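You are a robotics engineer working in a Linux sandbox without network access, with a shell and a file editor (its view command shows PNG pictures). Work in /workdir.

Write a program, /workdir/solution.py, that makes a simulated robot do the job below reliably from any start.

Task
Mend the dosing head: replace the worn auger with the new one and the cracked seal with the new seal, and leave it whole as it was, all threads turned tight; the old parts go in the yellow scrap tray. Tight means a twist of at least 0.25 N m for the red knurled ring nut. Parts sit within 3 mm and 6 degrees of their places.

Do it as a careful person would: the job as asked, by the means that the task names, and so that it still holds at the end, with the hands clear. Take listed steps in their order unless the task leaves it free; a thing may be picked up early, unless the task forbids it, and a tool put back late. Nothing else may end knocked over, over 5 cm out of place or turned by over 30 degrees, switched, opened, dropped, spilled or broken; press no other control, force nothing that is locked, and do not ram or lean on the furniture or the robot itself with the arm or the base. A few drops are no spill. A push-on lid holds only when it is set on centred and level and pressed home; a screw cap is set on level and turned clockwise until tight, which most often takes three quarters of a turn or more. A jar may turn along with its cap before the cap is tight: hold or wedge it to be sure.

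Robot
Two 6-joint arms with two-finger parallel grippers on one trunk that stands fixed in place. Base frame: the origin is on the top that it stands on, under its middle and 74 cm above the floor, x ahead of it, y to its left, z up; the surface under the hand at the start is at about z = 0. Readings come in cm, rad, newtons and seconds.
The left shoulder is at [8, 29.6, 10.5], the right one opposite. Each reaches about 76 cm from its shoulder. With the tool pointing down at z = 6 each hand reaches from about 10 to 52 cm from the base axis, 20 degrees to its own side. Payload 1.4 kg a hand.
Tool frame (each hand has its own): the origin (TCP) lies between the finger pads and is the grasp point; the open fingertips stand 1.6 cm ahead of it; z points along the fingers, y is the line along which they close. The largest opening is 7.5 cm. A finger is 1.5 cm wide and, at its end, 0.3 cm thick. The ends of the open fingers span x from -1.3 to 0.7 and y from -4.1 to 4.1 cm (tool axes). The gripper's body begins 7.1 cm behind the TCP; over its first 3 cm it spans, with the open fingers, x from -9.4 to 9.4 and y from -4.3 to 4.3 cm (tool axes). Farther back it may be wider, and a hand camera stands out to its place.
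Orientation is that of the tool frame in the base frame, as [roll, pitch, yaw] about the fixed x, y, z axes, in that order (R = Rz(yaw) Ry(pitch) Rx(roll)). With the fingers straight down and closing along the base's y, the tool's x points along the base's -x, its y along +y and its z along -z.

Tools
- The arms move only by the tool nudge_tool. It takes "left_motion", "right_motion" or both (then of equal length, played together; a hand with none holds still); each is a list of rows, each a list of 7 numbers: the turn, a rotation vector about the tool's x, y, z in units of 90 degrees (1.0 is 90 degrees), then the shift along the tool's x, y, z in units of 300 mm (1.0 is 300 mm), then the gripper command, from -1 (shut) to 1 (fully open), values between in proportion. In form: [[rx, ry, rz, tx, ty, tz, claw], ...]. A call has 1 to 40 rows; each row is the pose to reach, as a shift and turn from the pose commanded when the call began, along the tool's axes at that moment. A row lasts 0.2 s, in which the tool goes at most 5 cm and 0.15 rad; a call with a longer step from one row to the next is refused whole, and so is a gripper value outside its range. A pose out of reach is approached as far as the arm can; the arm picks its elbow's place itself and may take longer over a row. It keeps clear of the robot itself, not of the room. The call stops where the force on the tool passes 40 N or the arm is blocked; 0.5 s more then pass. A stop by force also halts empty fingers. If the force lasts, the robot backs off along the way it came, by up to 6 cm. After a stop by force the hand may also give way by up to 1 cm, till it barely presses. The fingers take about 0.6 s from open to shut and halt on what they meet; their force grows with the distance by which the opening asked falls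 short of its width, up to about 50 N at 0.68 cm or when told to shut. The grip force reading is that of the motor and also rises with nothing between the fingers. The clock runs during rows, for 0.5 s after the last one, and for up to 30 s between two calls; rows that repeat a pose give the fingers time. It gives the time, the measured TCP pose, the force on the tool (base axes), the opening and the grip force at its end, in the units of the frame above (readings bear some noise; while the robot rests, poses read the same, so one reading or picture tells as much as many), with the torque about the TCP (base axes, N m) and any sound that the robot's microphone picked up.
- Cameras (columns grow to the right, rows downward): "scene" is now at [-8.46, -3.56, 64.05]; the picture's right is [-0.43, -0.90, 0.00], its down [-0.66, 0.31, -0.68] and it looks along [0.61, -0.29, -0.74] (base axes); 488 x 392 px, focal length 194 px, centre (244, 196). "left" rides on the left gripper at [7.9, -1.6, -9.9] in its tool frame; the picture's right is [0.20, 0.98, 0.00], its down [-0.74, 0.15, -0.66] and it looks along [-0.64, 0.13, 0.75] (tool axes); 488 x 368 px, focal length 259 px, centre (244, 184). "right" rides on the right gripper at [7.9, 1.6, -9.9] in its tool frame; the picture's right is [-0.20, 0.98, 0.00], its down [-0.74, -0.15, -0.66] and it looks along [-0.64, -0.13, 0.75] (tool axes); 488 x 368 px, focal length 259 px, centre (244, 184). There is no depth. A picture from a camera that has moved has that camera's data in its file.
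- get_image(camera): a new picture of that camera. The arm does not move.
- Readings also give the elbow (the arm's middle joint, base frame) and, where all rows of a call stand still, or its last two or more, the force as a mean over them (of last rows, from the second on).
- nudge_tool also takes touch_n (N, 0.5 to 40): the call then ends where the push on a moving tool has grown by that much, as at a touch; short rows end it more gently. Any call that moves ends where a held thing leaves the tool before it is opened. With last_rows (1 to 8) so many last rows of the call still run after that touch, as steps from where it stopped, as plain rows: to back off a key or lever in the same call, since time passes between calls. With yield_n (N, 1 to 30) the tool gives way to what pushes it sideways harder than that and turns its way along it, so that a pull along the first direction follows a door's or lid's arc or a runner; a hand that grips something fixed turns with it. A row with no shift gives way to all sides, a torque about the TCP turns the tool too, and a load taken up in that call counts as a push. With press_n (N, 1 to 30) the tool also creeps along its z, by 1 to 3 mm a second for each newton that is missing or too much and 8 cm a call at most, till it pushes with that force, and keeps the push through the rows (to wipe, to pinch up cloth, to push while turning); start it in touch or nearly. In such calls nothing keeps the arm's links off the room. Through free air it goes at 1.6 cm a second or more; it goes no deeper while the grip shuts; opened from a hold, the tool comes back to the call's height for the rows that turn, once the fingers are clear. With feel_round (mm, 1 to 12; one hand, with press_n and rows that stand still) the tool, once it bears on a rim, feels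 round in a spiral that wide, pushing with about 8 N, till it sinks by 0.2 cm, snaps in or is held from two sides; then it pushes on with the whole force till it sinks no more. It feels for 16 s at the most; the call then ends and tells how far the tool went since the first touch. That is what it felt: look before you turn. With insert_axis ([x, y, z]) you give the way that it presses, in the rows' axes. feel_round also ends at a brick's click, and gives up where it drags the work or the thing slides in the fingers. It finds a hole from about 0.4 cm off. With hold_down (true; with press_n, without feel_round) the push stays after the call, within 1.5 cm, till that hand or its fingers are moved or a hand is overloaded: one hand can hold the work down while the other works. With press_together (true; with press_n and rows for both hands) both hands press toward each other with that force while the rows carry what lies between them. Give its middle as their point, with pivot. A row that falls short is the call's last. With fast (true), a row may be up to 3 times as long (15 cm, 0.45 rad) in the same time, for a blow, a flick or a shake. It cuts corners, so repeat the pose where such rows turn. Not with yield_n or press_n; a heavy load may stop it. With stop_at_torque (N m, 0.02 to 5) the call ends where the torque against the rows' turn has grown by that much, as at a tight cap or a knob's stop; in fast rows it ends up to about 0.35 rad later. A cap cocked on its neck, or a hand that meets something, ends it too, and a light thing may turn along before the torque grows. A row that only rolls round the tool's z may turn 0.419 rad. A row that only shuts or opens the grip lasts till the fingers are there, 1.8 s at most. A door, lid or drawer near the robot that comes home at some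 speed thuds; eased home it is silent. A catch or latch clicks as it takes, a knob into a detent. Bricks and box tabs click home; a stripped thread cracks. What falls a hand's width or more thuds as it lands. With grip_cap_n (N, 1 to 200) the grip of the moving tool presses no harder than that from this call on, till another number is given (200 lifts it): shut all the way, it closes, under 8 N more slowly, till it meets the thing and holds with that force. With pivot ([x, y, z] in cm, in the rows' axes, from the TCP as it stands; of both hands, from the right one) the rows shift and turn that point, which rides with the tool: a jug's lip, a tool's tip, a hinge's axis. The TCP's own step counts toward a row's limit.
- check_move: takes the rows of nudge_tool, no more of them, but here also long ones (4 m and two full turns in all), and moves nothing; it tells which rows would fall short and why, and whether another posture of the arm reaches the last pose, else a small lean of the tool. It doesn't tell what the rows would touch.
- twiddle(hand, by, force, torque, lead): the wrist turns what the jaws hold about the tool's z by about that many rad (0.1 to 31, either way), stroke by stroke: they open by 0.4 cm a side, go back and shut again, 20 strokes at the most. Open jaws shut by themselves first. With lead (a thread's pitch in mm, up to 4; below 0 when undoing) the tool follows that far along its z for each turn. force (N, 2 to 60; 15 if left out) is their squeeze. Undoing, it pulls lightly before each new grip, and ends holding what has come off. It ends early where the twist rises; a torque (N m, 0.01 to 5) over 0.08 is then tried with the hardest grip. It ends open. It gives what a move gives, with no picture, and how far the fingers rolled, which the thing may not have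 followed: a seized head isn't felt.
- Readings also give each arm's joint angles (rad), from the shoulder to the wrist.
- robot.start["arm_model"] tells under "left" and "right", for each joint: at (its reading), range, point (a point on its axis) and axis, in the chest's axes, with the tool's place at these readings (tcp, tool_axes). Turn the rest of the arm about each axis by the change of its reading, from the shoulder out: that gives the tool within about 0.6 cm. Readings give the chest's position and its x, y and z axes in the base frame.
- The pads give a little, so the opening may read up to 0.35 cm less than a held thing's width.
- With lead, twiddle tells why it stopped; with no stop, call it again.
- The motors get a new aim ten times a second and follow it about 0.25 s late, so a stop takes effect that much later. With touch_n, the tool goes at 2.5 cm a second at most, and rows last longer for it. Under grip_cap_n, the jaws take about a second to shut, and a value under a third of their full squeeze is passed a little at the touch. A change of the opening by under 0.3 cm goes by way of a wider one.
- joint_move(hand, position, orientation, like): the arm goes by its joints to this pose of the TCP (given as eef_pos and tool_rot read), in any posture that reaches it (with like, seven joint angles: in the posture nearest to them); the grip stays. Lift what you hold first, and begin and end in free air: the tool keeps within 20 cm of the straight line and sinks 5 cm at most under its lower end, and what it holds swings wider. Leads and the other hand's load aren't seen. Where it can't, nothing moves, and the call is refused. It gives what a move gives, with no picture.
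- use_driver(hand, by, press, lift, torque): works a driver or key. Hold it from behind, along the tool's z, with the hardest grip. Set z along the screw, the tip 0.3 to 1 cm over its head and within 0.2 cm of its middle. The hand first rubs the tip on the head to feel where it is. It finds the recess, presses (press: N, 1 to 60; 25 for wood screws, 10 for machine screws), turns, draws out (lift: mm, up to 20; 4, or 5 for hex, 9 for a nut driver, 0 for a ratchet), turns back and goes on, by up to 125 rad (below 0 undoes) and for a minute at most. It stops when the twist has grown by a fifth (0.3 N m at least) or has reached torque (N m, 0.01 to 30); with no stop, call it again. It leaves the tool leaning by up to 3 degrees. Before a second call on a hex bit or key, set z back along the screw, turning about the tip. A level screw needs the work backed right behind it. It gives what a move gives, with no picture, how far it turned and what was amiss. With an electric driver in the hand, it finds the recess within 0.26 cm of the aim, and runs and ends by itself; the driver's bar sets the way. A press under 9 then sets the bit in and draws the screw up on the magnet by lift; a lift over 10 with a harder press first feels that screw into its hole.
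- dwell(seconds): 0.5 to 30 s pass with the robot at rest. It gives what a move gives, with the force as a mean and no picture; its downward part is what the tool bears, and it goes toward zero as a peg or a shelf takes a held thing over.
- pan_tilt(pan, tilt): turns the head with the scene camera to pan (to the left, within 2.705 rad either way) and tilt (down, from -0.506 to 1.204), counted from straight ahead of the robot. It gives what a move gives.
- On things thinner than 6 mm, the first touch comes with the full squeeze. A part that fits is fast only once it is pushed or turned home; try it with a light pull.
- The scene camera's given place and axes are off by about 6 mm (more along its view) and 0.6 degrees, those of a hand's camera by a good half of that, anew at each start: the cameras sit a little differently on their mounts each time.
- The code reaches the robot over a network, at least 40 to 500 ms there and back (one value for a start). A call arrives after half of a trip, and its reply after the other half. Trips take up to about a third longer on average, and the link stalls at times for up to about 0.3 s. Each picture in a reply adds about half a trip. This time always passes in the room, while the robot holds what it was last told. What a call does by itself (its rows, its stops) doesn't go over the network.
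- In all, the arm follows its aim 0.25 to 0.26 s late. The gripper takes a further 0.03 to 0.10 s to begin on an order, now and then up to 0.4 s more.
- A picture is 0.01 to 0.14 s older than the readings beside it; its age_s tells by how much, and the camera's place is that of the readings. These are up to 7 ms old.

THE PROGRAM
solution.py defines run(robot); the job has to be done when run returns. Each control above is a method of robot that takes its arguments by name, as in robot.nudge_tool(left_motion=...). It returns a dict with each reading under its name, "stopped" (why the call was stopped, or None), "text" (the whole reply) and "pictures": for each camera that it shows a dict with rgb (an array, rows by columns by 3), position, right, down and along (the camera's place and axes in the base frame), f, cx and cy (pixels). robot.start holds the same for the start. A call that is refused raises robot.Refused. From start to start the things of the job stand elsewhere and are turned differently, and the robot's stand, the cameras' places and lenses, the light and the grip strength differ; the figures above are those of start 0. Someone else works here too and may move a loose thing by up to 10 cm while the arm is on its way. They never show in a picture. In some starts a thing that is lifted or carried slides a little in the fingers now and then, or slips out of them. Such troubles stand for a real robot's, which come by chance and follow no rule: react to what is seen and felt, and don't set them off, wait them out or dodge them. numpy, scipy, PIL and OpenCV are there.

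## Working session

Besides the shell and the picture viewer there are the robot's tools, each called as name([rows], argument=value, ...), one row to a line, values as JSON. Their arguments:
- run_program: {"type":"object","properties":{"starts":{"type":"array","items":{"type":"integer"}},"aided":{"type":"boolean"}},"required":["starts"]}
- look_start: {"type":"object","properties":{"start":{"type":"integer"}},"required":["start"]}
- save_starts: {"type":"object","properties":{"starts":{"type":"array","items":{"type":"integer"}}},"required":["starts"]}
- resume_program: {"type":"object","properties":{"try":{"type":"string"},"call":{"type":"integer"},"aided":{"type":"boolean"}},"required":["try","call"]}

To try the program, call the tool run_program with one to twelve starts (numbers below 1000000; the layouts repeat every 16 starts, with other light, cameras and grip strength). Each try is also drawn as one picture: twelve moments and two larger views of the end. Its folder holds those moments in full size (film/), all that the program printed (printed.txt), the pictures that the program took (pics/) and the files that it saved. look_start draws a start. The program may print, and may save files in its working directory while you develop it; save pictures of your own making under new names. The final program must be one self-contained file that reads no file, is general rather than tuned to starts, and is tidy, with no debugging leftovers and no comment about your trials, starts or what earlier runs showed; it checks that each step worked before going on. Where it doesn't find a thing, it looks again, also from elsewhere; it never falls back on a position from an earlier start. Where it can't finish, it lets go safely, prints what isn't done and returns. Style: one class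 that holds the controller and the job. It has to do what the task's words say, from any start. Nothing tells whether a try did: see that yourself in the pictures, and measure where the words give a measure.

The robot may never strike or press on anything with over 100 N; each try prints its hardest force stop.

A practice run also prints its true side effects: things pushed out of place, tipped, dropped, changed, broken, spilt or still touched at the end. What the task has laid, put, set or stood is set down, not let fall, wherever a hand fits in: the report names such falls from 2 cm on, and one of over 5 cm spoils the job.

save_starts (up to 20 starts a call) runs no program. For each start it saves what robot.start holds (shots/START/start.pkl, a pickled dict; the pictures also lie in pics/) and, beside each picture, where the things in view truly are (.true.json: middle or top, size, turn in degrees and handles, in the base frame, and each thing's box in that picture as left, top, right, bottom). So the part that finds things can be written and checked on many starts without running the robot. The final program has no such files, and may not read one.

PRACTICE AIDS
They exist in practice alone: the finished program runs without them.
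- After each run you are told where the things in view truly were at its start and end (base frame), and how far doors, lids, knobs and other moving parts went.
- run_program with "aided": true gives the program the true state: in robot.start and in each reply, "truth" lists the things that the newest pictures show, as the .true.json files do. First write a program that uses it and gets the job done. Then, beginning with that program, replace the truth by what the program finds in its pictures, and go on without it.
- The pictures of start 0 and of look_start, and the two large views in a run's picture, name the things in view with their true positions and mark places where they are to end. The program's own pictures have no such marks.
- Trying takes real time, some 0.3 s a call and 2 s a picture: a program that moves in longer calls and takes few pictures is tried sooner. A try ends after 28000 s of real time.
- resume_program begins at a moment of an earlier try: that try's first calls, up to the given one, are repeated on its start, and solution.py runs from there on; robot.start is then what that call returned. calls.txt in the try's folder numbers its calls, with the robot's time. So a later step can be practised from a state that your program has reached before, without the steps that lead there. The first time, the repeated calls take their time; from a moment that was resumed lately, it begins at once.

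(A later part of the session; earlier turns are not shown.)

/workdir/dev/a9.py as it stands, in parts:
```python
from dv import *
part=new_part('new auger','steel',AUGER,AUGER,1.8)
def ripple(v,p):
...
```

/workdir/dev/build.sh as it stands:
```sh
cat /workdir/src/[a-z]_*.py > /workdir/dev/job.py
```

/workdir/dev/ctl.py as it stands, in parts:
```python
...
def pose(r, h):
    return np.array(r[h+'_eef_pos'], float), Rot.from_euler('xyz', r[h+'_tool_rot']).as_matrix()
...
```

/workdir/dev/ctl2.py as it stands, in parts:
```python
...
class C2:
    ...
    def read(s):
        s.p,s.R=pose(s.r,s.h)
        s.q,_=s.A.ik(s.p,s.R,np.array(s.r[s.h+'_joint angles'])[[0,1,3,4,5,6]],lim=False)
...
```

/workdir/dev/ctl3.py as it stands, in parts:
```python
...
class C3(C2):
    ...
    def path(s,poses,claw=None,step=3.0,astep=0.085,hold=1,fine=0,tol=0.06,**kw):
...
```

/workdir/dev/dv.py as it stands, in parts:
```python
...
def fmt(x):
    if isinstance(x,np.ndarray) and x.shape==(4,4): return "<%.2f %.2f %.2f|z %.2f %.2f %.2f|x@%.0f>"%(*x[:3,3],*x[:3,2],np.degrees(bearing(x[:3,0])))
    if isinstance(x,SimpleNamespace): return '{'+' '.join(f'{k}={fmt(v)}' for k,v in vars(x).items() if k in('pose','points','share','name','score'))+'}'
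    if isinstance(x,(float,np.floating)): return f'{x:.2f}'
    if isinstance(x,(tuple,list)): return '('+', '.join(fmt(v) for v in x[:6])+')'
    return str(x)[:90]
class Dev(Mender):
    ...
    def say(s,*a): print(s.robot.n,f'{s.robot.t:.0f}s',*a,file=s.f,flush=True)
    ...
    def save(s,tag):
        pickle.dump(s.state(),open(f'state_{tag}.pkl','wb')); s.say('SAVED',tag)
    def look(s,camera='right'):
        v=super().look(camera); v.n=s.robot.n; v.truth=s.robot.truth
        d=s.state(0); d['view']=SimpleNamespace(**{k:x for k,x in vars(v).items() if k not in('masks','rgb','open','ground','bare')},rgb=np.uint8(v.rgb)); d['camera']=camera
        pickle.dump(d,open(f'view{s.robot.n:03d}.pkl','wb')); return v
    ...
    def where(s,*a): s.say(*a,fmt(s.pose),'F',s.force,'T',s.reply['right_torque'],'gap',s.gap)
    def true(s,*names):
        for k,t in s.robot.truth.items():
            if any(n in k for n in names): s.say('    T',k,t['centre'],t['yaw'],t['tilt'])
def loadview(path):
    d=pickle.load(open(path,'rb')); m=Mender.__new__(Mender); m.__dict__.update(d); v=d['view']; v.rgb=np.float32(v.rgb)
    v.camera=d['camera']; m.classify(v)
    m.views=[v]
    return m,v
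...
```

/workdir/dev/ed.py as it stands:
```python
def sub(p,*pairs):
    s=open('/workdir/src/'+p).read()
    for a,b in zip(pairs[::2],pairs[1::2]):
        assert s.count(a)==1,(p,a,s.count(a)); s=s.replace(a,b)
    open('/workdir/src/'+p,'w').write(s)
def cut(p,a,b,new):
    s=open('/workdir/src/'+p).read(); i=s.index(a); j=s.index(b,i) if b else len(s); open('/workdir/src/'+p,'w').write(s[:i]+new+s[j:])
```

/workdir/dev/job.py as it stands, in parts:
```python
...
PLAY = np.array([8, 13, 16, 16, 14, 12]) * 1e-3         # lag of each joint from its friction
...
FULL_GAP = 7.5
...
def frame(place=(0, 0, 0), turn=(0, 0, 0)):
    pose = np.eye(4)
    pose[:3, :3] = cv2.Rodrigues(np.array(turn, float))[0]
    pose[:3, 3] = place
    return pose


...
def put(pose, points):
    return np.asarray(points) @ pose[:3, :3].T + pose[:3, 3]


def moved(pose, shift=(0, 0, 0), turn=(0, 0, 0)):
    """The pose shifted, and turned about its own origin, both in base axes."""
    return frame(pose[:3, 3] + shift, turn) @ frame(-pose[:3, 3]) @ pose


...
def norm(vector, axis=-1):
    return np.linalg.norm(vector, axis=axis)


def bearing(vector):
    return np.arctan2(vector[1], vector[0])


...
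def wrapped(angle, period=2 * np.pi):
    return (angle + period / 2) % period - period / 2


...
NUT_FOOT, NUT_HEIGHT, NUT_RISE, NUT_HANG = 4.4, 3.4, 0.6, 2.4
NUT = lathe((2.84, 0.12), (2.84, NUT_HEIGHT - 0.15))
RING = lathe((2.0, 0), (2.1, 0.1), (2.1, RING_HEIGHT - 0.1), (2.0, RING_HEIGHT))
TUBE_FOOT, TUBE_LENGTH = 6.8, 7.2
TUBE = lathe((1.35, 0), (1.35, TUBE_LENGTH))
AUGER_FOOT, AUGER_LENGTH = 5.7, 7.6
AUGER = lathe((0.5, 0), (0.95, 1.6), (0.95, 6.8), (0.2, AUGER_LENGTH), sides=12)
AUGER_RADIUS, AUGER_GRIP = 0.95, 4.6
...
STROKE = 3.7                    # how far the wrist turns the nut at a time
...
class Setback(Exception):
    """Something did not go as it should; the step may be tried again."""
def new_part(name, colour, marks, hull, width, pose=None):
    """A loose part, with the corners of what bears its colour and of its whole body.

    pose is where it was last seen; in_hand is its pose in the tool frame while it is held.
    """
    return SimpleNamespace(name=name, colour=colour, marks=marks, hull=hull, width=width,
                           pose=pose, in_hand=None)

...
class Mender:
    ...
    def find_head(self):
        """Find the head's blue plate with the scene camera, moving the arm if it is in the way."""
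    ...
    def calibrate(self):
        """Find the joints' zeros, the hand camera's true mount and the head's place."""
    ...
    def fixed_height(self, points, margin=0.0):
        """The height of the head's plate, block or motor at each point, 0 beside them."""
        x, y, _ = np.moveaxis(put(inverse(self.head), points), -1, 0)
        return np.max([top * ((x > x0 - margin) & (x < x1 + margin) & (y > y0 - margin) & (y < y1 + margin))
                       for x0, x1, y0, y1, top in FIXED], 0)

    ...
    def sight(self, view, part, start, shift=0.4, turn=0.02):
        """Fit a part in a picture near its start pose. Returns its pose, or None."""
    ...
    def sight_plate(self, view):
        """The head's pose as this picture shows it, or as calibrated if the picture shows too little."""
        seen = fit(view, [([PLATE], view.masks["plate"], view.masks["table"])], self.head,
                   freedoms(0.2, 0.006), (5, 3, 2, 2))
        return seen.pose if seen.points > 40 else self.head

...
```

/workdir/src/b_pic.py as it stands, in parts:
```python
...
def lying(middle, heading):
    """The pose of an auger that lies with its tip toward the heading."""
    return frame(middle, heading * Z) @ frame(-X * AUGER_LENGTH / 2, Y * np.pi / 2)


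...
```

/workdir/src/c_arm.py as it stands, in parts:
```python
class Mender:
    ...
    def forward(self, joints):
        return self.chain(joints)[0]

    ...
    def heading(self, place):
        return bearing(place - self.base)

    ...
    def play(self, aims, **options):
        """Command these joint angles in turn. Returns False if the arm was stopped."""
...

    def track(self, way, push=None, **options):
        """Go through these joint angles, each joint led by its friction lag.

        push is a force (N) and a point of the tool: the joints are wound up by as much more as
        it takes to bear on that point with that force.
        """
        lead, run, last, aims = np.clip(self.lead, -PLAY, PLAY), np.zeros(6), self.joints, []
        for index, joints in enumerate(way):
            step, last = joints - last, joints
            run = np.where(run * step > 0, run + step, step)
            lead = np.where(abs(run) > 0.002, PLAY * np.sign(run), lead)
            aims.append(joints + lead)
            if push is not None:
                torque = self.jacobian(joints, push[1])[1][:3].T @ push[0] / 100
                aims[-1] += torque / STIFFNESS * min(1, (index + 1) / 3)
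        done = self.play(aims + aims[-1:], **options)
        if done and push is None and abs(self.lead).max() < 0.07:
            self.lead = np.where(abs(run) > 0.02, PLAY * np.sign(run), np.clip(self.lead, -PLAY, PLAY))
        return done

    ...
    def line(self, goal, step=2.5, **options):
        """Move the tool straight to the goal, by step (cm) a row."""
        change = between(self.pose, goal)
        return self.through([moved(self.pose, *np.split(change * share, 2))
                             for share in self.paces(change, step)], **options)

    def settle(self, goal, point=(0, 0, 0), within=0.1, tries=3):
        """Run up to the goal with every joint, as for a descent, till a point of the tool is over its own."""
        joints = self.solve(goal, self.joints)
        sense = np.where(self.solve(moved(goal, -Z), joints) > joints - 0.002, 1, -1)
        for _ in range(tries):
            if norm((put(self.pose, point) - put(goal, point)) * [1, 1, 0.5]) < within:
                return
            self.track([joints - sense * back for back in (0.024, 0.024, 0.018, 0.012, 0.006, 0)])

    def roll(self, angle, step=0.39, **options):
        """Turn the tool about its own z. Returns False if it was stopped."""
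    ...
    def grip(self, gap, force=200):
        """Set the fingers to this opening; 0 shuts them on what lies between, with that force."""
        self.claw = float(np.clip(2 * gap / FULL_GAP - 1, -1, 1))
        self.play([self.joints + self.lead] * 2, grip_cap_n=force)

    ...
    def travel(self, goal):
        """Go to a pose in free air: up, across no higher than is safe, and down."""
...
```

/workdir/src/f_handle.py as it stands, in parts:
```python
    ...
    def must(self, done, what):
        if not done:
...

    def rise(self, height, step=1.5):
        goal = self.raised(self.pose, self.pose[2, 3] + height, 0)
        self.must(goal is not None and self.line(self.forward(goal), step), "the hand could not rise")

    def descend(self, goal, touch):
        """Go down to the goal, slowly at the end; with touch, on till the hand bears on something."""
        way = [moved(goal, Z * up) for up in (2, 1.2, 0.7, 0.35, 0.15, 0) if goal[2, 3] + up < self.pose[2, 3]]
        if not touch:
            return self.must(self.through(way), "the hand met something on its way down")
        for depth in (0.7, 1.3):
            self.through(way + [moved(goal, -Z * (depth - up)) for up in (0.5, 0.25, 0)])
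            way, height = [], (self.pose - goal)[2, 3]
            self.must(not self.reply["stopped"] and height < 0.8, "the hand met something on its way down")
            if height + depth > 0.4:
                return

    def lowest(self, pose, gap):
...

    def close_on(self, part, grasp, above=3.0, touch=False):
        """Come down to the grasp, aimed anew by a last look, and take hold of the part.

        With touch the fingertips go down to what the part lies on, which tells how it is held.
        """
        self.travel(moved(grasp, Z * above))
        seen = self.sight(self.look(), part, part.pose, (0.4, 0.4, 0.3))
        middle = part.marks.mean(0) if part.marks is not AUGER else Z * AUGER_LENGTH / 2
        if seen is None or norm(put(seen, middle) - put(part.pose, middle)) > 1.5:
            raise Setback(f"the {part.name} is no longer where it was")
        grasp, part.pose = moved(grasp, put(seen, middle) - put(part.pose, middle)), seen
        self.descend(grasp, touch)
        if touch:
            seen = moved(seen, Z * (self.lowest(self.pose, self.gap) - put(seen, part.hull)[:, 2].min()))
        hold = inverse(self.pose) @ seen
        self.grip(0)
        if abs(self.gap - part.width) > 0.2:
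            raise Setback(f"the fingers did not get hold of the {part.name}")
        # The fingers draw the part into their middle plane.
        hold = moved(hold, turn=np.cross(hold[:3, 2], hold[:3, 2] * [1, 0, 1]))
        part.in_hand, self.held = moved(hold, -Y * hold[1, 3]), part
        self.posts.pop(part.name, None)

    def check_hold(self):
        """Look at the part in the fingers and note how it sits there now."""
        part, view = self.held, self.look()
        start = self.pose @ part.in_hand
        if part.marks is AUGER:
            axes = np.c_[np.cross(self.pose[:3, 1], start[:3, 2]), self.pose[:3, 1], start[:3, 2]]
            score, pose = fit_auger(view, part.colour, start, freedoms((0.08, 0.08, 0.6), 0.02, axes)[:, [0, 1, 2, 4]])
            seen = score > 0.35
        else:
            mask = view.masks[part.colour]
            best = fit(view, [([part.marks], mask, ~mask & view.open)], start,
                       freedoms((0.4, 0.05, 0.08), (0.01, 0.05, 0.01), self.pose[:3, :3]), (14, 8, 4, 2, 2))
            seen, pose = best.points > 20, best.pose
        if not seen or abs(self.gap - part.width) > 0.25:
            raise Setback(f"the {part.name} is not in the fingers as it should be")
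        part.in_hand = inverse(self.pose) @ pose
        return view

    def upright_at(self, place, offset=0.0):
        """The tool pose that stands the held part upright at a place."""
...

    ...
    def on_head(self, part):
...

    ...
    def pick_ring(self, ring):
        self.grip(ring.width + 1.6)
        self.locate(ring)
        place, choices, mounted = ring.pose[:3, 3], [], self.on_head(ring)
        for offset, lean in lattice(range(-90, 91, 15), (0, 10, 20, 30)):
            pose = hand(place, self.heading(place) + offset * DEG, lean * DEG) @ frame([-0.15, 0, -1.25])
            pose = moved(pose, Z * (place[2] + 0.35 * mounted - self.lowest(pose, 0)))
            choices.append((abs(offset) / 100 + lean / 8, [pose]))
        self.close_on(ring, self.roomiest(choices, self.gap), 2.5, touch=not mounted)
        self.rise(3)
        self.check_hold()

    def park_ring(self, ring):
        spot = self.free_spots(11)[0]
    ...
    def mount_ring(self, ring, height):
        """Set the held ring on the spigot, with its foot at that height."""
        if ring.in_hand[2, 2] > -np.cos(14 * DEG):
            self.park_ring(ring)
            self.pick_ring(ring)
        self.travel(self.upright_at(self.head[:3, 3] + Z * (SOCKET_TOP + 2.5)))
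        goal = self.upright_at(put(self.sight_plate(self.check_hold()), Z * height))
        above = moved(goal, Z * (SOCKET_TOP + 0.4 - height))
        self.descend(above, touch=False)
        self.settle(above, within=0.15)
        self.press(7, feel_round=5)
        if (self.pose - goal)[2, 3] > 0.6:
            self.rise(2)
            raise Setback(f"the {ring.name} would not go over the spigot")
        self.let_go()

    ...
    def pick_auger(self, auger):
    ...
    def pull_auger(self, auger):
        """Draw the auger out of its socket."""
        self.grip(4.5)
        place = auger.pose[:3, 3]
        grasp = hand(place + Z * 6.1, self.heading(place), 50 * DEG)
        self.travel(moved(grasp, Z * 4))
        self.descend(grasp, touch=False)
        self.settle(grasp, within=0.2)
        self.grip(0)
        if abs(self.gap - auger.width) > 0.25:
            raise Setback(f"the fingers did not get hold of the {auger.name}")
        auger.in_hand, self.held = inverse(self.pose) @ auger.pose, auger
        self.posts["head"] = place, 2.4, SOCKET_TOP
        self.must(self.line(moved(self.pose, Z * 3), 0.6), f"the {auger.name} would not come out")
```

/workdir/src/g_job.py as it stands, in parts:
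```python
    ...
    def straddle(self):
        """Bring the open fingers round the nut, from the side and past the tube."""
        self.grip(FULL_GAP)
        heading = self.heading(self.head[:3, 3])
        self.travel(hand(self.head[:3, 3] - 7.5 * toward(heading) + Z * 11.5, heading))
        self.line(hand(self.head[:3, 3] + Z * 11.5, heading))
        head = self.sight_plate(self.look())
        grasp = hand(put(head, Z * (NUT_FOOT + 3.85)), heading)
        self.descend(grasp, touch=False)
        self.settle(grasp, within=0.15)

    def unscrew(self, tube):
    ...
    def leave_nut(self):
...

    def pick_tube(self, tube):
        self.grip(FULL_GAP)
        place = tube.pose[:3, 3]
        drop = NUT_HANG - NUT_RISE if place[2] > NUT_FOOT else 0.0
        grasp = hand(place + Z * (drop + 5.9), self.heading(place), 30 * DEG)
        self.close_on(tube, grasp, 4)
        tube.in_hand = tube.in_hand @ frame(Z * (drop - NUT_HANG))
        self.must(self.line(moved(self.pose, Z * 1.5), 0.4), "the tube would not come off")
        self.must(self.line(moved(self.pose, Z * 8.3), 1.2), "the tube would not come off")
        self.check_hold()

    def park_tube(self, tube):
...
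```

```bash
cd /workdir; for s in 23 28 26; do sed -n '/^7[5-9] /p;/^8[0-7] /p' runs/028_start$s/moves.txt | cut -c1-130; done; cd dev; python - <<'E'
from dv import *
for s,ns in ((23,(77,79,83)),(28,(77,79,83)),(26,(78,80,84)),(16,(77,79,83))):
  ring=new_part('brass ring','yellow',RING,RING,4.04)
  for n in ns[:2]:
    m,v=loadview(f'/workdir/runs/028_start{s}/view{n:03d}.pkl'); p=m.head@frame(Z*6)
    print(s,n,fmt(m.pose),'ring',m.sight(v,ring,p,(.6,.6,.3))[:3,3],'plate',m.sight_plate(v)[:3,3],'head',m.head[:3,3],m.lead*1000)
E
ls -l --time-style=+%M:%S ../runs/028_start23/view*.pkl | awk '{printf "%s %s; ",$6,substr($7,length($7)-6,3)}'; for s in 16 26 28; do echo; ls -l --time-style=+%M:%S ../runs/028_start$s/view*.pkl | awk '{print $6}' | sed -n '1p;$p' | xargs; done
```

```text
75 nudge_tool 145s [17.76, -1.99, 8.62] [-3.1, -0.203, -2.372] F [-0.27, -0.4, -1.44] T [0.0, -0.02, -0.04] gap 5.6 0.0 
76 nudge_tool 148s [33.68, -20.33, 14.96] [-3.133, -0.025, -2.803] F [-0.33, -0.01, -1.63] T [0.03, -0.01, -0.06] gap 5.6 0.0 
78 nudge_tool 150s [33.92, -20.42, 10.41] [-3.128, -0.007, -2.808] F [2.38, 1.15, 0.96] T [0.05, 0.04, -0.02] gap 5.6 0.0 
80 nudge_tool 152s [33.8, -20.32, 8.14] [-3.123, -0.002, -2.81] F [0.2, -0.1, 0.9] T [0.03, 0.05, 0.04] gap 5.6 0.1 
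81 nudge_tool 153s [33.75, -20.19, 8.09] [-3.126, -0.002, -2.81] F [-0.36, 0.02, 2.04] T [0.06, -0.03, 0.01] gap 4.08 55.9 
82 nudge_tool 155s [33.64, -20.34, 10.84] [-3.122, -0.017, -2.809] F [0.1, -0.8, -2.7] T [0.05, 0.0, 0.02] gap 4.08 55.8 
84 nudge_tool 158s [39.84, -34.78, 4.85] [-3.133, -0.035, 3.004] F [-0.01, 0.02, 0.19] T [-0.02, 0.02, -0.03] gap 4.08 55.8 
85 nudge_tool 161s [39.61, -34.58, 2.08] [-3.128, -0.037, 3.004] F [-0.1, -0.4, 8.3] T [-0.01, -0.13, 0.01] gap 4.08 56.0 
86 nudge_tool 162s [39.57, -34.57, 1.58] [-3.124, -0.039, 3.002] F [0.67, -0.21, 5.5] T [-0.14, -0.02, 0.04] gap 5.46 0.1 
87 nudge_tool 164s [39.28, -34.54, 3.17] [-3.124, -0.065, 3.004] F [-0.8, -0.5, -2.1] T [0.03, -0.01, -0.01] gap 5.46 0.1 
75 nudge_tool 146s [17.6, -1.75, 8.15] [-3.124, -0.206, -2.415] F [0.46, -0.5, -1.17] T [-0.02, -0.02, 0.02] gap 5.68 0.0 
76 nudge_tool 149s [33.49, -20.47, 14.93] [3.12, -0.019, -2.867] F [-0.49, 0.5, -1.44] T [0.02, -0.03, 0.0] gap 5.68 0.0 
78 nudge_tool 151s [33.72, -20.27, 10.29] [3.119, 0.004, -2.868] F [2.39, 0.93, 0.71] T [-0.01, 0.0, 0.02] gap 5.68 0.2 
80 nudge_tool 153s [33.86, -20.07, 8.11] [3.124, 0.004, -2.882] F [0.4, 0.1, 1.3] T [-0.01, 0.02, 0.02] gap 5.68 0.1 
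81 nudge_tool 155s [33.84, -20.02, 8.11] [3.123, 0.003, -2.883] F [0.51, 0.02, 3.12] T [-0.04, -0.01, 0.02] gap 4.02 57.0 
82 nudge_tool 157s [33.76, -20.11, 11.02] [3.126, -0.009, -2.884] F [-0.1, -1.4, -1.7] T [0.01, 0.0, 0.01] gap 4.02 57.0 
84 nudge_tool 160s [39.73, -35.57, 4.83] [3.13, 0.072, 2.909] F [0.29, 0.32, -0.13] T [0.01, 0.02, -0.01] gap 4.02 57.3 
85 nudge_tool 163s [39.62, -35.28, 2.02] [3.112, 0.061, 2.909] F [1.3, 0.6, 9.6] T [-0.14, 0.21, 0.01] gap 4.02 57.0 
86 nudge_tool 164s [39.66, -35.27, 1.61] [3.112, 0.066, 2.91] F [1.49, 0.94, 8.96] T [-0.3, 0.09, -0.01] gap 5.41 0.0 
87 nudge_tool 166s [39.55, -35.23, 3.12] [3.112, 0.049, 2.909] F [0.6, 0.5, -2.0] T [-0.03, -0.03, -0.01] gap 5.46 0.2 
76 nudge_tool 175s [19.19, -1.12, 8.13] [-3.114, -0.176, -2.414] F [-0.04, 0.41, -0.75] T [-0.02, -0.02, 0.02] gap 5.7 0.1 
77 nudge_tool 178s [33.48, -20.01, 14.88] [-3.138, 0.009, -2.85] F [2.5, 1.39, 1.08] T [0.03, -0.01, -0.06] gap 5.7 0.1 
79 nudge_tool 181s [33.47, -20.49, 10.47] [-3.128, 0.015, -2.864] F [2.43, 0.92, 0.84] T [0.0, 0.05, 0.03] gap 5.7 0.1 
81 nudge_tool 184s [33.47, -20.15, 8.2] [-3.133, 0.025, -2.861] F [-0.3, -0.9, 0.7] T [-0.06, 0.02, 0.03] gap 5.7 0.2 
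82 nudge_tool 185s [33.38, -19.95, 8.18] [-3.14, 0.023, -2.861] F [-0.1, -0.84, 2.67] T [0.01, -0.03, -0.03] gap 3.97 53.2 
83 nudge_tool 187s [33.23, -20.06, 10.95] [-3.14, 0.005, -2.861] F [-0.9, 0.4, -2.2] T [-0.03, -0.02, 0.0] gap 3.97 53.7 
85 nudge_tool 193s [24.75, -45.36, 4.78] [-3.122, -0.005, 2.405] F [0.31, -0.1, 1.13] T [0.02, -0.01, 0.0] gap 0.0 38.9 stopped in
23 77 <33.69 -20.06 15.34|z -0.01 0.01 -1.00|x@-160> ring [ 33.6  -20.26   6.23] plate [ 33.47 -20.3    0.28] head [ 33.74 -19.99   0.  ] [ -8.   -13.   -16.    13.86  14.    -4.07]
23 79 <34.00 -20.15 10.76|z 0.01 0.01 -1.00|x@-160> ring [ 33.65 -20.2    6.36] plate [ 33.64 -20.22   0.26] head [ 33.74 -19.99   0.  ] [ -6.03 -10.62  16.   -10.88  14.    12.  ]
28 77 <33.68 -21.04 15.25|z -0.01 0.00 -1.00|x@-161> ring [ 33.6  -20.96   6.08] plate [ 33.41 -21.03   0.26] head [ 33.68 -20.74   0.  ] [  0.77 -13.   -16.    16.    14.     1.46]
28 79 <33.99 -20.83 10.61|z 0.02 0.01 -1.00|x@-161> ring [ 33.68 -20.81   6.28] plate [ 33.59 -20.86   0.28] head [ 33.68 -20.74   0.  ] [ 6.9  -5.25 13.45 -3.11 14.   12.  ]
26 78 <33.13 -20.26 15.26|z -0.00 0.01 -1.00|x@-160> ring [ 33.01 -20.56   6.47] plate [ 33.04 -20.52   0.19] head [ 33.3  -20.24   0.  ] [-6.04 -6.96  2.53 16.   14.   -8.97]
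26 80 <33.19 -20.73 10.83|z 0.01 -0.00 -1.00|x@-161> ring [ 33.16 -20.47   6.41] plate [ 33.21 -20.43   0.21] head [ 33.3  -20.24   0.  ] [ -3.47  -5.62   8.56 -11.09  11.45  11.13]
16 77 <38.44 -27.26 15.35|z 0.18 0.03 -0.98|x@-175> ring [ 39.65 -27.24   6.45] plate [ 39.78 -27.23   0.22] head [ 39.85 -27.15   0.  ] [ -2.41  -9.97 -15.8   -8.34  -1.81  12.  ]
16 79 <39.86 -27.07 11.33|z 0.01 0.00 -1.00|x@-175> ring [ 39.55 -27.1    6.54] plate [ 39.61 -27.12   0.31] head [ 39.85 -27.15   0.  ] [  6.27  13.   -12.92  14.92  14.     8.29]
30:28 001; 30:35 003; 30:41 005; 30:45 007; 30:52 009; 30:57 011; 31:03 013; 31:08 015; 31:21 019; 34:42 051; 35:10 056; 35:55 062; 36:21 068; 36:36 070; 36:52 074; 37:02 077; 37:06 079; 37:20 083; 37:44 088; 
30:26 38:15

30:28 38:57

30:28 38:18
```

```bash
cd /workdir/dev; python - <<'E'
from ed import *
sub('c_arm.py','def track(self, way, push=None, **options):','def track(self, way, free=True, push=None, **options):',
'''        push is a force (N) and a point''','''        free says that nothing is touched, so that what the arm falls short by is not a push.
        push is a force (N) and a point''',
'if done and push is None and abs(self.lead).max() < 0.07:','if done and free and abs(self.lead).max() < 0.07:',
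'within=0.1, tries=3','within=(0.15, 0.15, 0.3), tries=3',
'if norm((put(self.pose, point) - put(goal, point)) * [1, 1, 0.5]) < within:','if norm((put(self.pose, point) - put(goal, point)) / within) < 1:',
'self.play([self.joints + self.lead] * 2, grip_cap_n=force)','self.play([self.joints + np.clip(self.lead, -PLAY, PLAY)] * 2, grip_cap_n=force)')
sub('f_handle.py','''        self.must(goal is not None and self.line(self.forward(goal), step), "the hand could not rise")
''','''        return goal is not None and self.line(self.forward(goal), step)
''','for up in (0.5, 0.25, 0)])','for up in (0.5, 0.25, 0)], free=False)',
'''            seen = moved(seen, Z * (self.lowest(self.pose, self.gap) - put(seen, part.hull)[:, 2].min()))
''','''            seen = moved(seen, Z * (self.lowest(self.pose, self.gap) - put(seen, part.hull)[:, 2].min()))
        else:
            self.settle(grasp, within=(0.3, 0.3, 0.15))
''','0.35 * mounted','0.25 * mounted','self.settle(above, within=0.15)','self.settle(above)','self.settle(grasp, within=0.2)','self.settle(grasp, within=(0.25, 0.25, 0.5))',
'''        self.rise(3)
        self.check_hold()

    def park_ring''','''        self.lift()

    def park_ring''','''        self.rise(3)
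        self.check_hold()

    def lay_auger''','''        self.lift()

    def lay_auger''','''    def check_hold(self):''','''    def lift(self):
        self.must(self.rise(3), f"the {self.held.name} could not be lifted")
        self.check_hold()

    def check_hold(self):''')
sub('g_job.py','self.settle(grasp, within=0.15)','self.settle(grasp)')
s=open('/workdir/src/g_job.py').read().rstrip('\n')+'''

    def mount_tube(self, tube):
        """Lower the held tube over the auger, till it stands on the brass ring."""
        goal = self.upright_at(put(self.head, Z * (TUBE_FOOT - NUT_HANG)))
        above = moved(goal, Z * (AUGER_FOOT + AUGER_LENGTH + 0.5 - TUBE_FOOT))
        self.travel(moved(above, Z * NUT_HANG))
        self.check_hold()
        goal = self.upright_at(put(self.head, Z * (TUBE_FOOT - NUT_HANG)))
        above = moved(goal, Z * (AUGER_FOOT + AUGER_LENGTH + 0.2 - TUBE_FOOT))
        self.descend(above, touch=False)
        self.settle(above, put(tube.in_hand, Z * NUT_HANG))
        self.line(moved(goal, -0.4 * Z), 0.4, free=False, touch_n=9)
        if (self.pose - goal)[2, 3] > 0.55:
            self.line(above, 1.2)
            raise Setback("the tube would not go down over the auger")
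        self.let_go(4)
        tube.pose = self.head @ frame(Z * (NUT_FOOT + NUT_RISE))
        self.posts["head"] = self.head[:3, 3], 3.2, TUBE_FOOT + TUBE_LENGTH

    def screw_down(self):
        self.straddle()
        for _ in range(10):
            self.roll(-STROKE / 2 - self.twist())
            self.grip(0, 8)
            if abs(self.gap - 5.65) > 0.4:
                raise Setback("the fingers did not get hold of the ring nut")
            tight = False
            if not self.roll(STROKE, stop_at_torque=0.15):
                self.grip(0)
                tight = not self.roll(0.6, 0.02, stop_at_torque=0.35)
            self.grip(FULL_GAP)
            if tight:
                break
        self.roll(-self.twist())
        self.leave_nut()

    def twist(self):
        """How far the hand is rolled from its own heading."""
        return wrapped(self.heading(self.pose[:3, 3]) - bearing(-self.pose[:3, 0]))

    # ------------------------------------------------------------ the job

    def carry(self, part, pick, place, *details):
        """A step that picks a part, unless it is in the fingers already, and places it."""
        def step():
            if self.held is part:
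                self.check_hold()
            else:
                pick(part)
            place(part, *details)
        return step

    def recover(self):
        """After a setback: note a part that is gone from the fingers, and get into free air."""
        part = self.held
        if part and abs(self.gap - part.width) > 0.25:
            place = put(self.pose @ part.in_hand, Z * part.hull[:, 2].max() / 2) * [1, 1, 0]
            place += Z * self.fixed_height(place)
            part.pose = lying(place + Z * AUGER_RADIUS, 0) if part.marks is AUGER else frame(place)
            self.held = None
        if not self.held:
            self.grip(self.gap + 1.4)
        self.rise(3)

    def attempt(self, name, step, tries=6):
        for _ in range(tries):
            try:
                step()
                return True
            except (Setback, self.robot.Refused) as trouble:
                print(f"Trying to {name}: {trouble}")
                self.recover()
        return False
'''
open('/workdir/src/g_job.py','w').write(s)
sub('g_job.py','''        self.must(self.line(moved(self.pose, Z * 8.3), 1.2), "the tube would not come off")
        self.check_hold()
''','''        self.must(self.line(moved(self.pose, Z * (8.3 if drop else 4)), 1.2), "the tube would not come off")
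        if drop:
            self.posts["head"] = self.head[:3, 3], 2.4, AUGER_FOOT + AUGER_LENGTH
        self.check_hold()
''','''        self.grip(FULL_GAP)
        place = tube.pose[:3, 3]
''','''        self.grip(tube.width + 2.4)
        place = tube.pose[:3, 3]
''')
E
sh build.sh; cat > drv.py <<'E'
import sys, traceback
from dv import *
class D(Dev):
    TRACE=('sight_plate','roomiest')
    def grip(s,gap,force=200):
        super().grip(gap,force)
        if gap==0 and force==200: s.where('grip')
    def press(s,*a,**k):
        s.where('before'); super().press(*a,**k); s.where('pressed'); s.say(*[f'{k}:{v}' for k,v in s.reply.items() if not k.startswith(('left','right','chest','head','text','pic','truth','time'))])
    def check_hold(s):
        a=s.held.in_hand; v=super().check_hold(); s.say('hold',fmt(a),'->',fmt(s.held.in_hand)); return v
    def let_go(s,*a):
        s.where('let go'); n=s.held.name; super().let_go(*a); s.look(); s.true(n)
    def recover(s):
        s.say('SETBACK',sys.exc_info()[1],[f.name for f in traceback.extract_tb(sys.exc_info()[2])][2:]); super().recover()
    def go(s,name,step):
        if not s.attempt(name,step,3): raise RuntimeError('gave up: '+name)
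        s.save(name)
    def parts(m):
        at=lambda z: m.head@frame(Z*z)
        m.tube=new_part('tube','red',NUT,np.vstack([NUT,TUBE+Z*NUT_HANG]),2.65,at(NUT_FOOT))
        m.worn=new_part('worn auger','rust',AUGER,AUGER,1.8,at(AUGER_FOOT))
        m.auger=new_part('new auger','steel',AUGER,AUGER,1.8)
        m.brass=new_part('brass ring','yellow',RING,RING,4.04,at(6.0))
        m.old=new_part('cracked seal','tan',RING,RING,4.04,at(5.2))
        m.seal=new_part('new seal','blue',RING,RING,4.04)
    def relink(m):
        for p in (m.worn,m.auger): p.marks=p.hull=AUGER
E
cd ..; cat > solution.py <<'E'
import sys; sys.path.insert(0, '/workdir/dev')
from drv import *
def run(robot):
    m=D(robot)
    try:
        m.find_head(); m.calibrate(); m.say('head',fmt(m.head)); m.parts(); auger=m.auger
        m.go('loose',lambda:m.unscrew(m.tube))
        m.go('tube',m.carry(m.tube,m.pick_tube,m.park_tube))
        m.go('worn',m.carry(m.worn,lambda p:(m.pull_auger if m.on_head(p) else m.pick_auger)(p),m.scrap))
        m.go('brass',m.carry(m.brass,m.pick_ring,m.park_ring))
        m.go('old',m.carry(m.old,m.pick_ring,m.scrap))
        m.go('seal',m.carry(m.seal,m.pick_ring,m.mount_ring,5.2))
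        m.go('rings',m.carry(m.brass,m.pick_ring,m.mount_ring,6.0))
        def ready(auger):
            if abs(auger.in_hand[2,2]+0.5)>0.1 or auger.in_hand[0,2]>0:
                m.lay_auger(auger); m.pick_auger(auger)
        m.go('auger',m.carry(auger,m.pick_auger,ready))
        goal=m.upright_at(put(m.head,Z*7.7)); m.travel(moved(goal,Z*3)); m.descend(goal,False); m.settle(goal,auger.in_hand[:3,3],(.08,.08,.3),5)
        m.look(); m.say('believed centre off head',put(m.pose@auger.in_hand,Z*3.8)-m.head[:3,3],fmt(m.pose@auger.in_hand)); m.true('new auger'); m.save('hover')
    except Exception:
        m.say(traceback.format_exc()[-700:]); m.look()
E
```

```text
(no output)
```

run_program(starts=[16,26,28,23], aided=true)

```text
start 16: the program ran to its end; ended at 337 s after 172 calls; force stops 0; side effects: dh auger is still touched; picture: runs/029_start16/film.png
truly, at the start (base frame, cm): new seal middle [29.8, -34.7, 0.4], turned -44.0 degrees; dosing tube middle [40.7, -27.2, 10.4], turned -45.0 degrees; new auger middle [60.9, -37.2, 0.9], turned 84.0 degrees; red knurled ring nut middle [40.7, -27.2, 6.1], turned -45.0 degrees; yellow scrap tray top [25.8, -11.7, 0.4], turned -45.0 degrees; nail brush middle [46.0, 21.9, 1.7], turned -53.0 degrees; torch middle [33.2, 31.8, 2.2], turned -31.0 degrees; yellow scrap tray middle [25.8, -11.7, 1.8], turned -45.0 degrees; auger holder middle [52.8, -35.2, 1.3], turned -27.0 degrees
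truly, at the end (base frame, cm): new seal middle [40.6, -27.2, 5.6], turned -27.0 degrees; brass backing ring middle [40.7, -27.2, 6.4], turned -47.0 degrees; dosing tube middle [25.9, -45.4, 3.6], turned -91.0 degrees; new auger middle [40.5, -27.3, 11.3], turned 84.0 degrees; red knurled ring nut middle [25.9, -45.5, 1.7], turned 29.0 degrees; worn auger middle [29.1, -14.2, 1.4], turned -45.0 degrees; cracked seal middle [24.7, -9.8, 0.8], turned -5.0 degrees; yellow scrap tray top [25.8, -11.7, 0.4], turned -45.0 degrees; nail brush middle [46.0, 21.9, 1.7], turned -53.0 degrees; torch middle [33.2, 31.8, 2.2], turned -31.0 degrees; auger holder middle [52.8, -35.2, 1.3], turned -27.0 degrees; yellow scrap tray middle [25.8, -11.7, 1.8], turned -45.0 degrees; leaflet middle [63.6, -16.9, 13.3], turned -52.0 degrees
Trying to rings: the brass ring could not be lifted (the hand fell short)

start 26: the program ran to its end; ended at 309 s after 144 calls; force stops 0; side effects: dh ring on the floor; picture: runs/029_start26/film.png
truly, at the start (base frame, cm): new seal middle [49.5, -18.1, 0.4], turned 31.0 degrees; dosing tube middle [33.6, -20.2, 10.4], turned -45.0 degrees; new auger middle [53.5, -38.2, 1.0], turned -53.0 degrees; red knurled ring nut middle [33.6, -20.2, 6.1], turned -45.0 degrees; yellow scrap tray top [18.7, -4.6, 0.4], turned -45.0 degrees; nail brush middle [38.9, 29.0, 1.7], turned -53.0 degrees; auger holder middle [49.7, -35.5, 1.3], turned -53.0 degrees; torch middle [26.2, 38.9, 2.2], turned -31.0 degrees; leaflet middle [59.5, -3.2, 13.3], turned -37.0 degrees; yellow scrap tray middle [18.7, -4.6, 1.8], turned -45.0 degrees
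truly, at the end (base frame, cm): new seal middle [49.5, -18.1, 0.4], turned 31.0 degrees; dosing tube middle [30.1, -35.8, 3.6], turned -78.0 degrees; red knurled ring nut middle [30.1, -35.9, 1.7], turned 0.0 degrees; worn auger middle [17.4, -2.4, 1.3], turned -43.0 degrees; cracked seal middle [33.6, -20.2, 5.6], turned -44.0 degrees; yellow scrap tray top [18.7, -4.6, 0.4], turned -45.0 degrees; nail brush middle [38.9, 29.0, 1.7], turned -53.0 degrees; torch middle [26.2, 38.9, 2.2], turned -31.0 degrees; yellow scrap tray middle [18.7, -4.6, 1.8], turned -45.0 degrees; auger holder middle [49.7, -35.5, 1.3], turned -53.0 degrees; leaflet middle [59.5, -3.2, 13.3], turned -37.0 degrees
Trying to brass: the arm was stopped on its way: stopped in row 10 (right hand): the held thing left the tool; the commanded pose is now the measured one
Trying to brass: the brass ring was not found
Trying to brass: the brass ring was not found

start 28: the program ran to its end; ended at 328 s after 161 calls; force stops 0; side effects: dh ring is still touched; picture: runs/029_start28/film.png
truly, at the start (base frame, cm): new seal middle [48.1, -41.9, 0.4], turned 60.0 degrees; dosing tube middle [33.6, -20.2, 10.4], turned -45.0 degrees; new auger middle [31.5, -26.0, 1.8], turned -145.0 degrees; red knurled ring nut middle [33.6, -20.2, 6.1], turned -45.0 degrees; yellow scrap tray top [18.7, -4.6, 0.4], turned -45.0 degrees; nail brush middle [38.9, 29.0, 1.7], turned -53.0 degrees; auger holder middle [49.5, -28.3, 1.3], turned -45.0 degrees; torch middle [26.2, 38.9, 2.2], turned -31.0 degrees; leaflet middle [60.9, -6.5, 13.3], turned -49.0 degrees; yellow scrap tray middle [18.7, -4.6, 1.8], turned -45.0 degrees
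truly, at the end (base frame, cm): new seal middle [33.6, -20.2, 5.6], turned 95.0 degrees; brass backing ring middle [32.4, -20.6, 11.7], turned -43.0 degrees; dosing tube middle [29.6, -37.1, 3.6], turned -81.0 degrees; new auger middle [31.5, -26.0, 1.8], turned -145.0 degrees; red knurled ring nut middle [29.5, -37.1, 1.7], turned 34.0 degrees; worn auger middle [15.9, -3.1, 1.4], turned -43.0 degrees; cracked seal middle [20.7, -7.3, 0.8], turned -18.0 degrees; yellow scrap tray top [18.7, -4.6, 0.4], turned -45.0 degrees; nail brush middle [38.9, 29.0, 1.7], turned -53.0 degrees; torch middle [26.2, 38.9, 2.2], turned -31.0 degrees; auger holder middle [49.5, -28.3, 1.3], turned -45.0 degrees; yellow scrap tray middle [18.7, -4.6, 1.8], turned -45.0 degrees; leaflet middle [60.9, -6.5, 13.3], turned -49.0 degrees
Trying to rings: the brass ring would not go over the spigot
Trying to rings: the brass ring would not go over the spigot
Trying to rings: the brass ring would not go over the spigot

start 23: the program ran to its end; ended at 332 s after 160 calls; force stops 0; side effects: dh ring is still touched; picture: runs/029_start23/film.png
truly, at the start (base frame, cm): new seal middle [44.6, -15.1, 0.4], turned 55.0 degrees; dosing tube middle [33.6, -20.2, 10.4], turned -45.0 degrees; new auger middle [39.9, -42.6, 1.0], turned 118.0 degrees; red knurled ring nut middle [33.6, -20.2, 6.1], turned -45.0 degrees; yellow scrap tray top [18.7, -4.6, 0.4], turned -45.0 degrees; nail brush middle [38.9, 29.0, 1.7], turned -53.0 degrees; auger holder middle [49.5, -28.3, 1.3], turned -45.0 degrees; torch middle [26.2, 38.9, 2.2], turned -31.0 degrees; leaflet middle [54.9, -2.8, 13.3], turned -44.0 degrees; yellow scrap tray middle [18.7, -4.6, 1.8],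 turned -45.0 degrees
truly, at the end (base frame, cm): new seal middle [33.6, -20.2, 5.6], turned 114.0 degrees; brass backing ring middle [32.7, -20.7, 11.5], turned -43.0 degrees; dosing tube middle [29.6, -36.0, 3.6], turned -79.0 degrees; new auger middle [39.9, -42.6, 1.0], turned 118.0 degrees; red knurled ring nut middle [29.6, -36.1, 1.7], turned 71.0 degrees; worn auger middle [15.1, -3.0, 1.4], turned -50.0 degrees; cracked seal middle [20.6, -7.1, 0.8], turned -19.0 degrees; yellow scrap tray top [18.7, -4.6, 0.4], turned -45.0 degrees; nail brush middle [38.9, 29.0, 1.7], turned -53.0 degrees; auger holder middle [49.5, -28.3, 1.3], turned -45.0 degrees; torch middle [26.2, 38.9, 2.2], turned -31.0 degrees; yellow scrap tray middle [18.7, -4.6, 1.8], turned -45.0 degrees; leaflet middle [54.9, -2.8, 13.3], turned -44.0 degrees
Trying to rings: the brass ring would not go over the spigot
Trying to rings: the brass ring would not go over the spigot
Trying to rings: the brass ring would not go over the spigot
```

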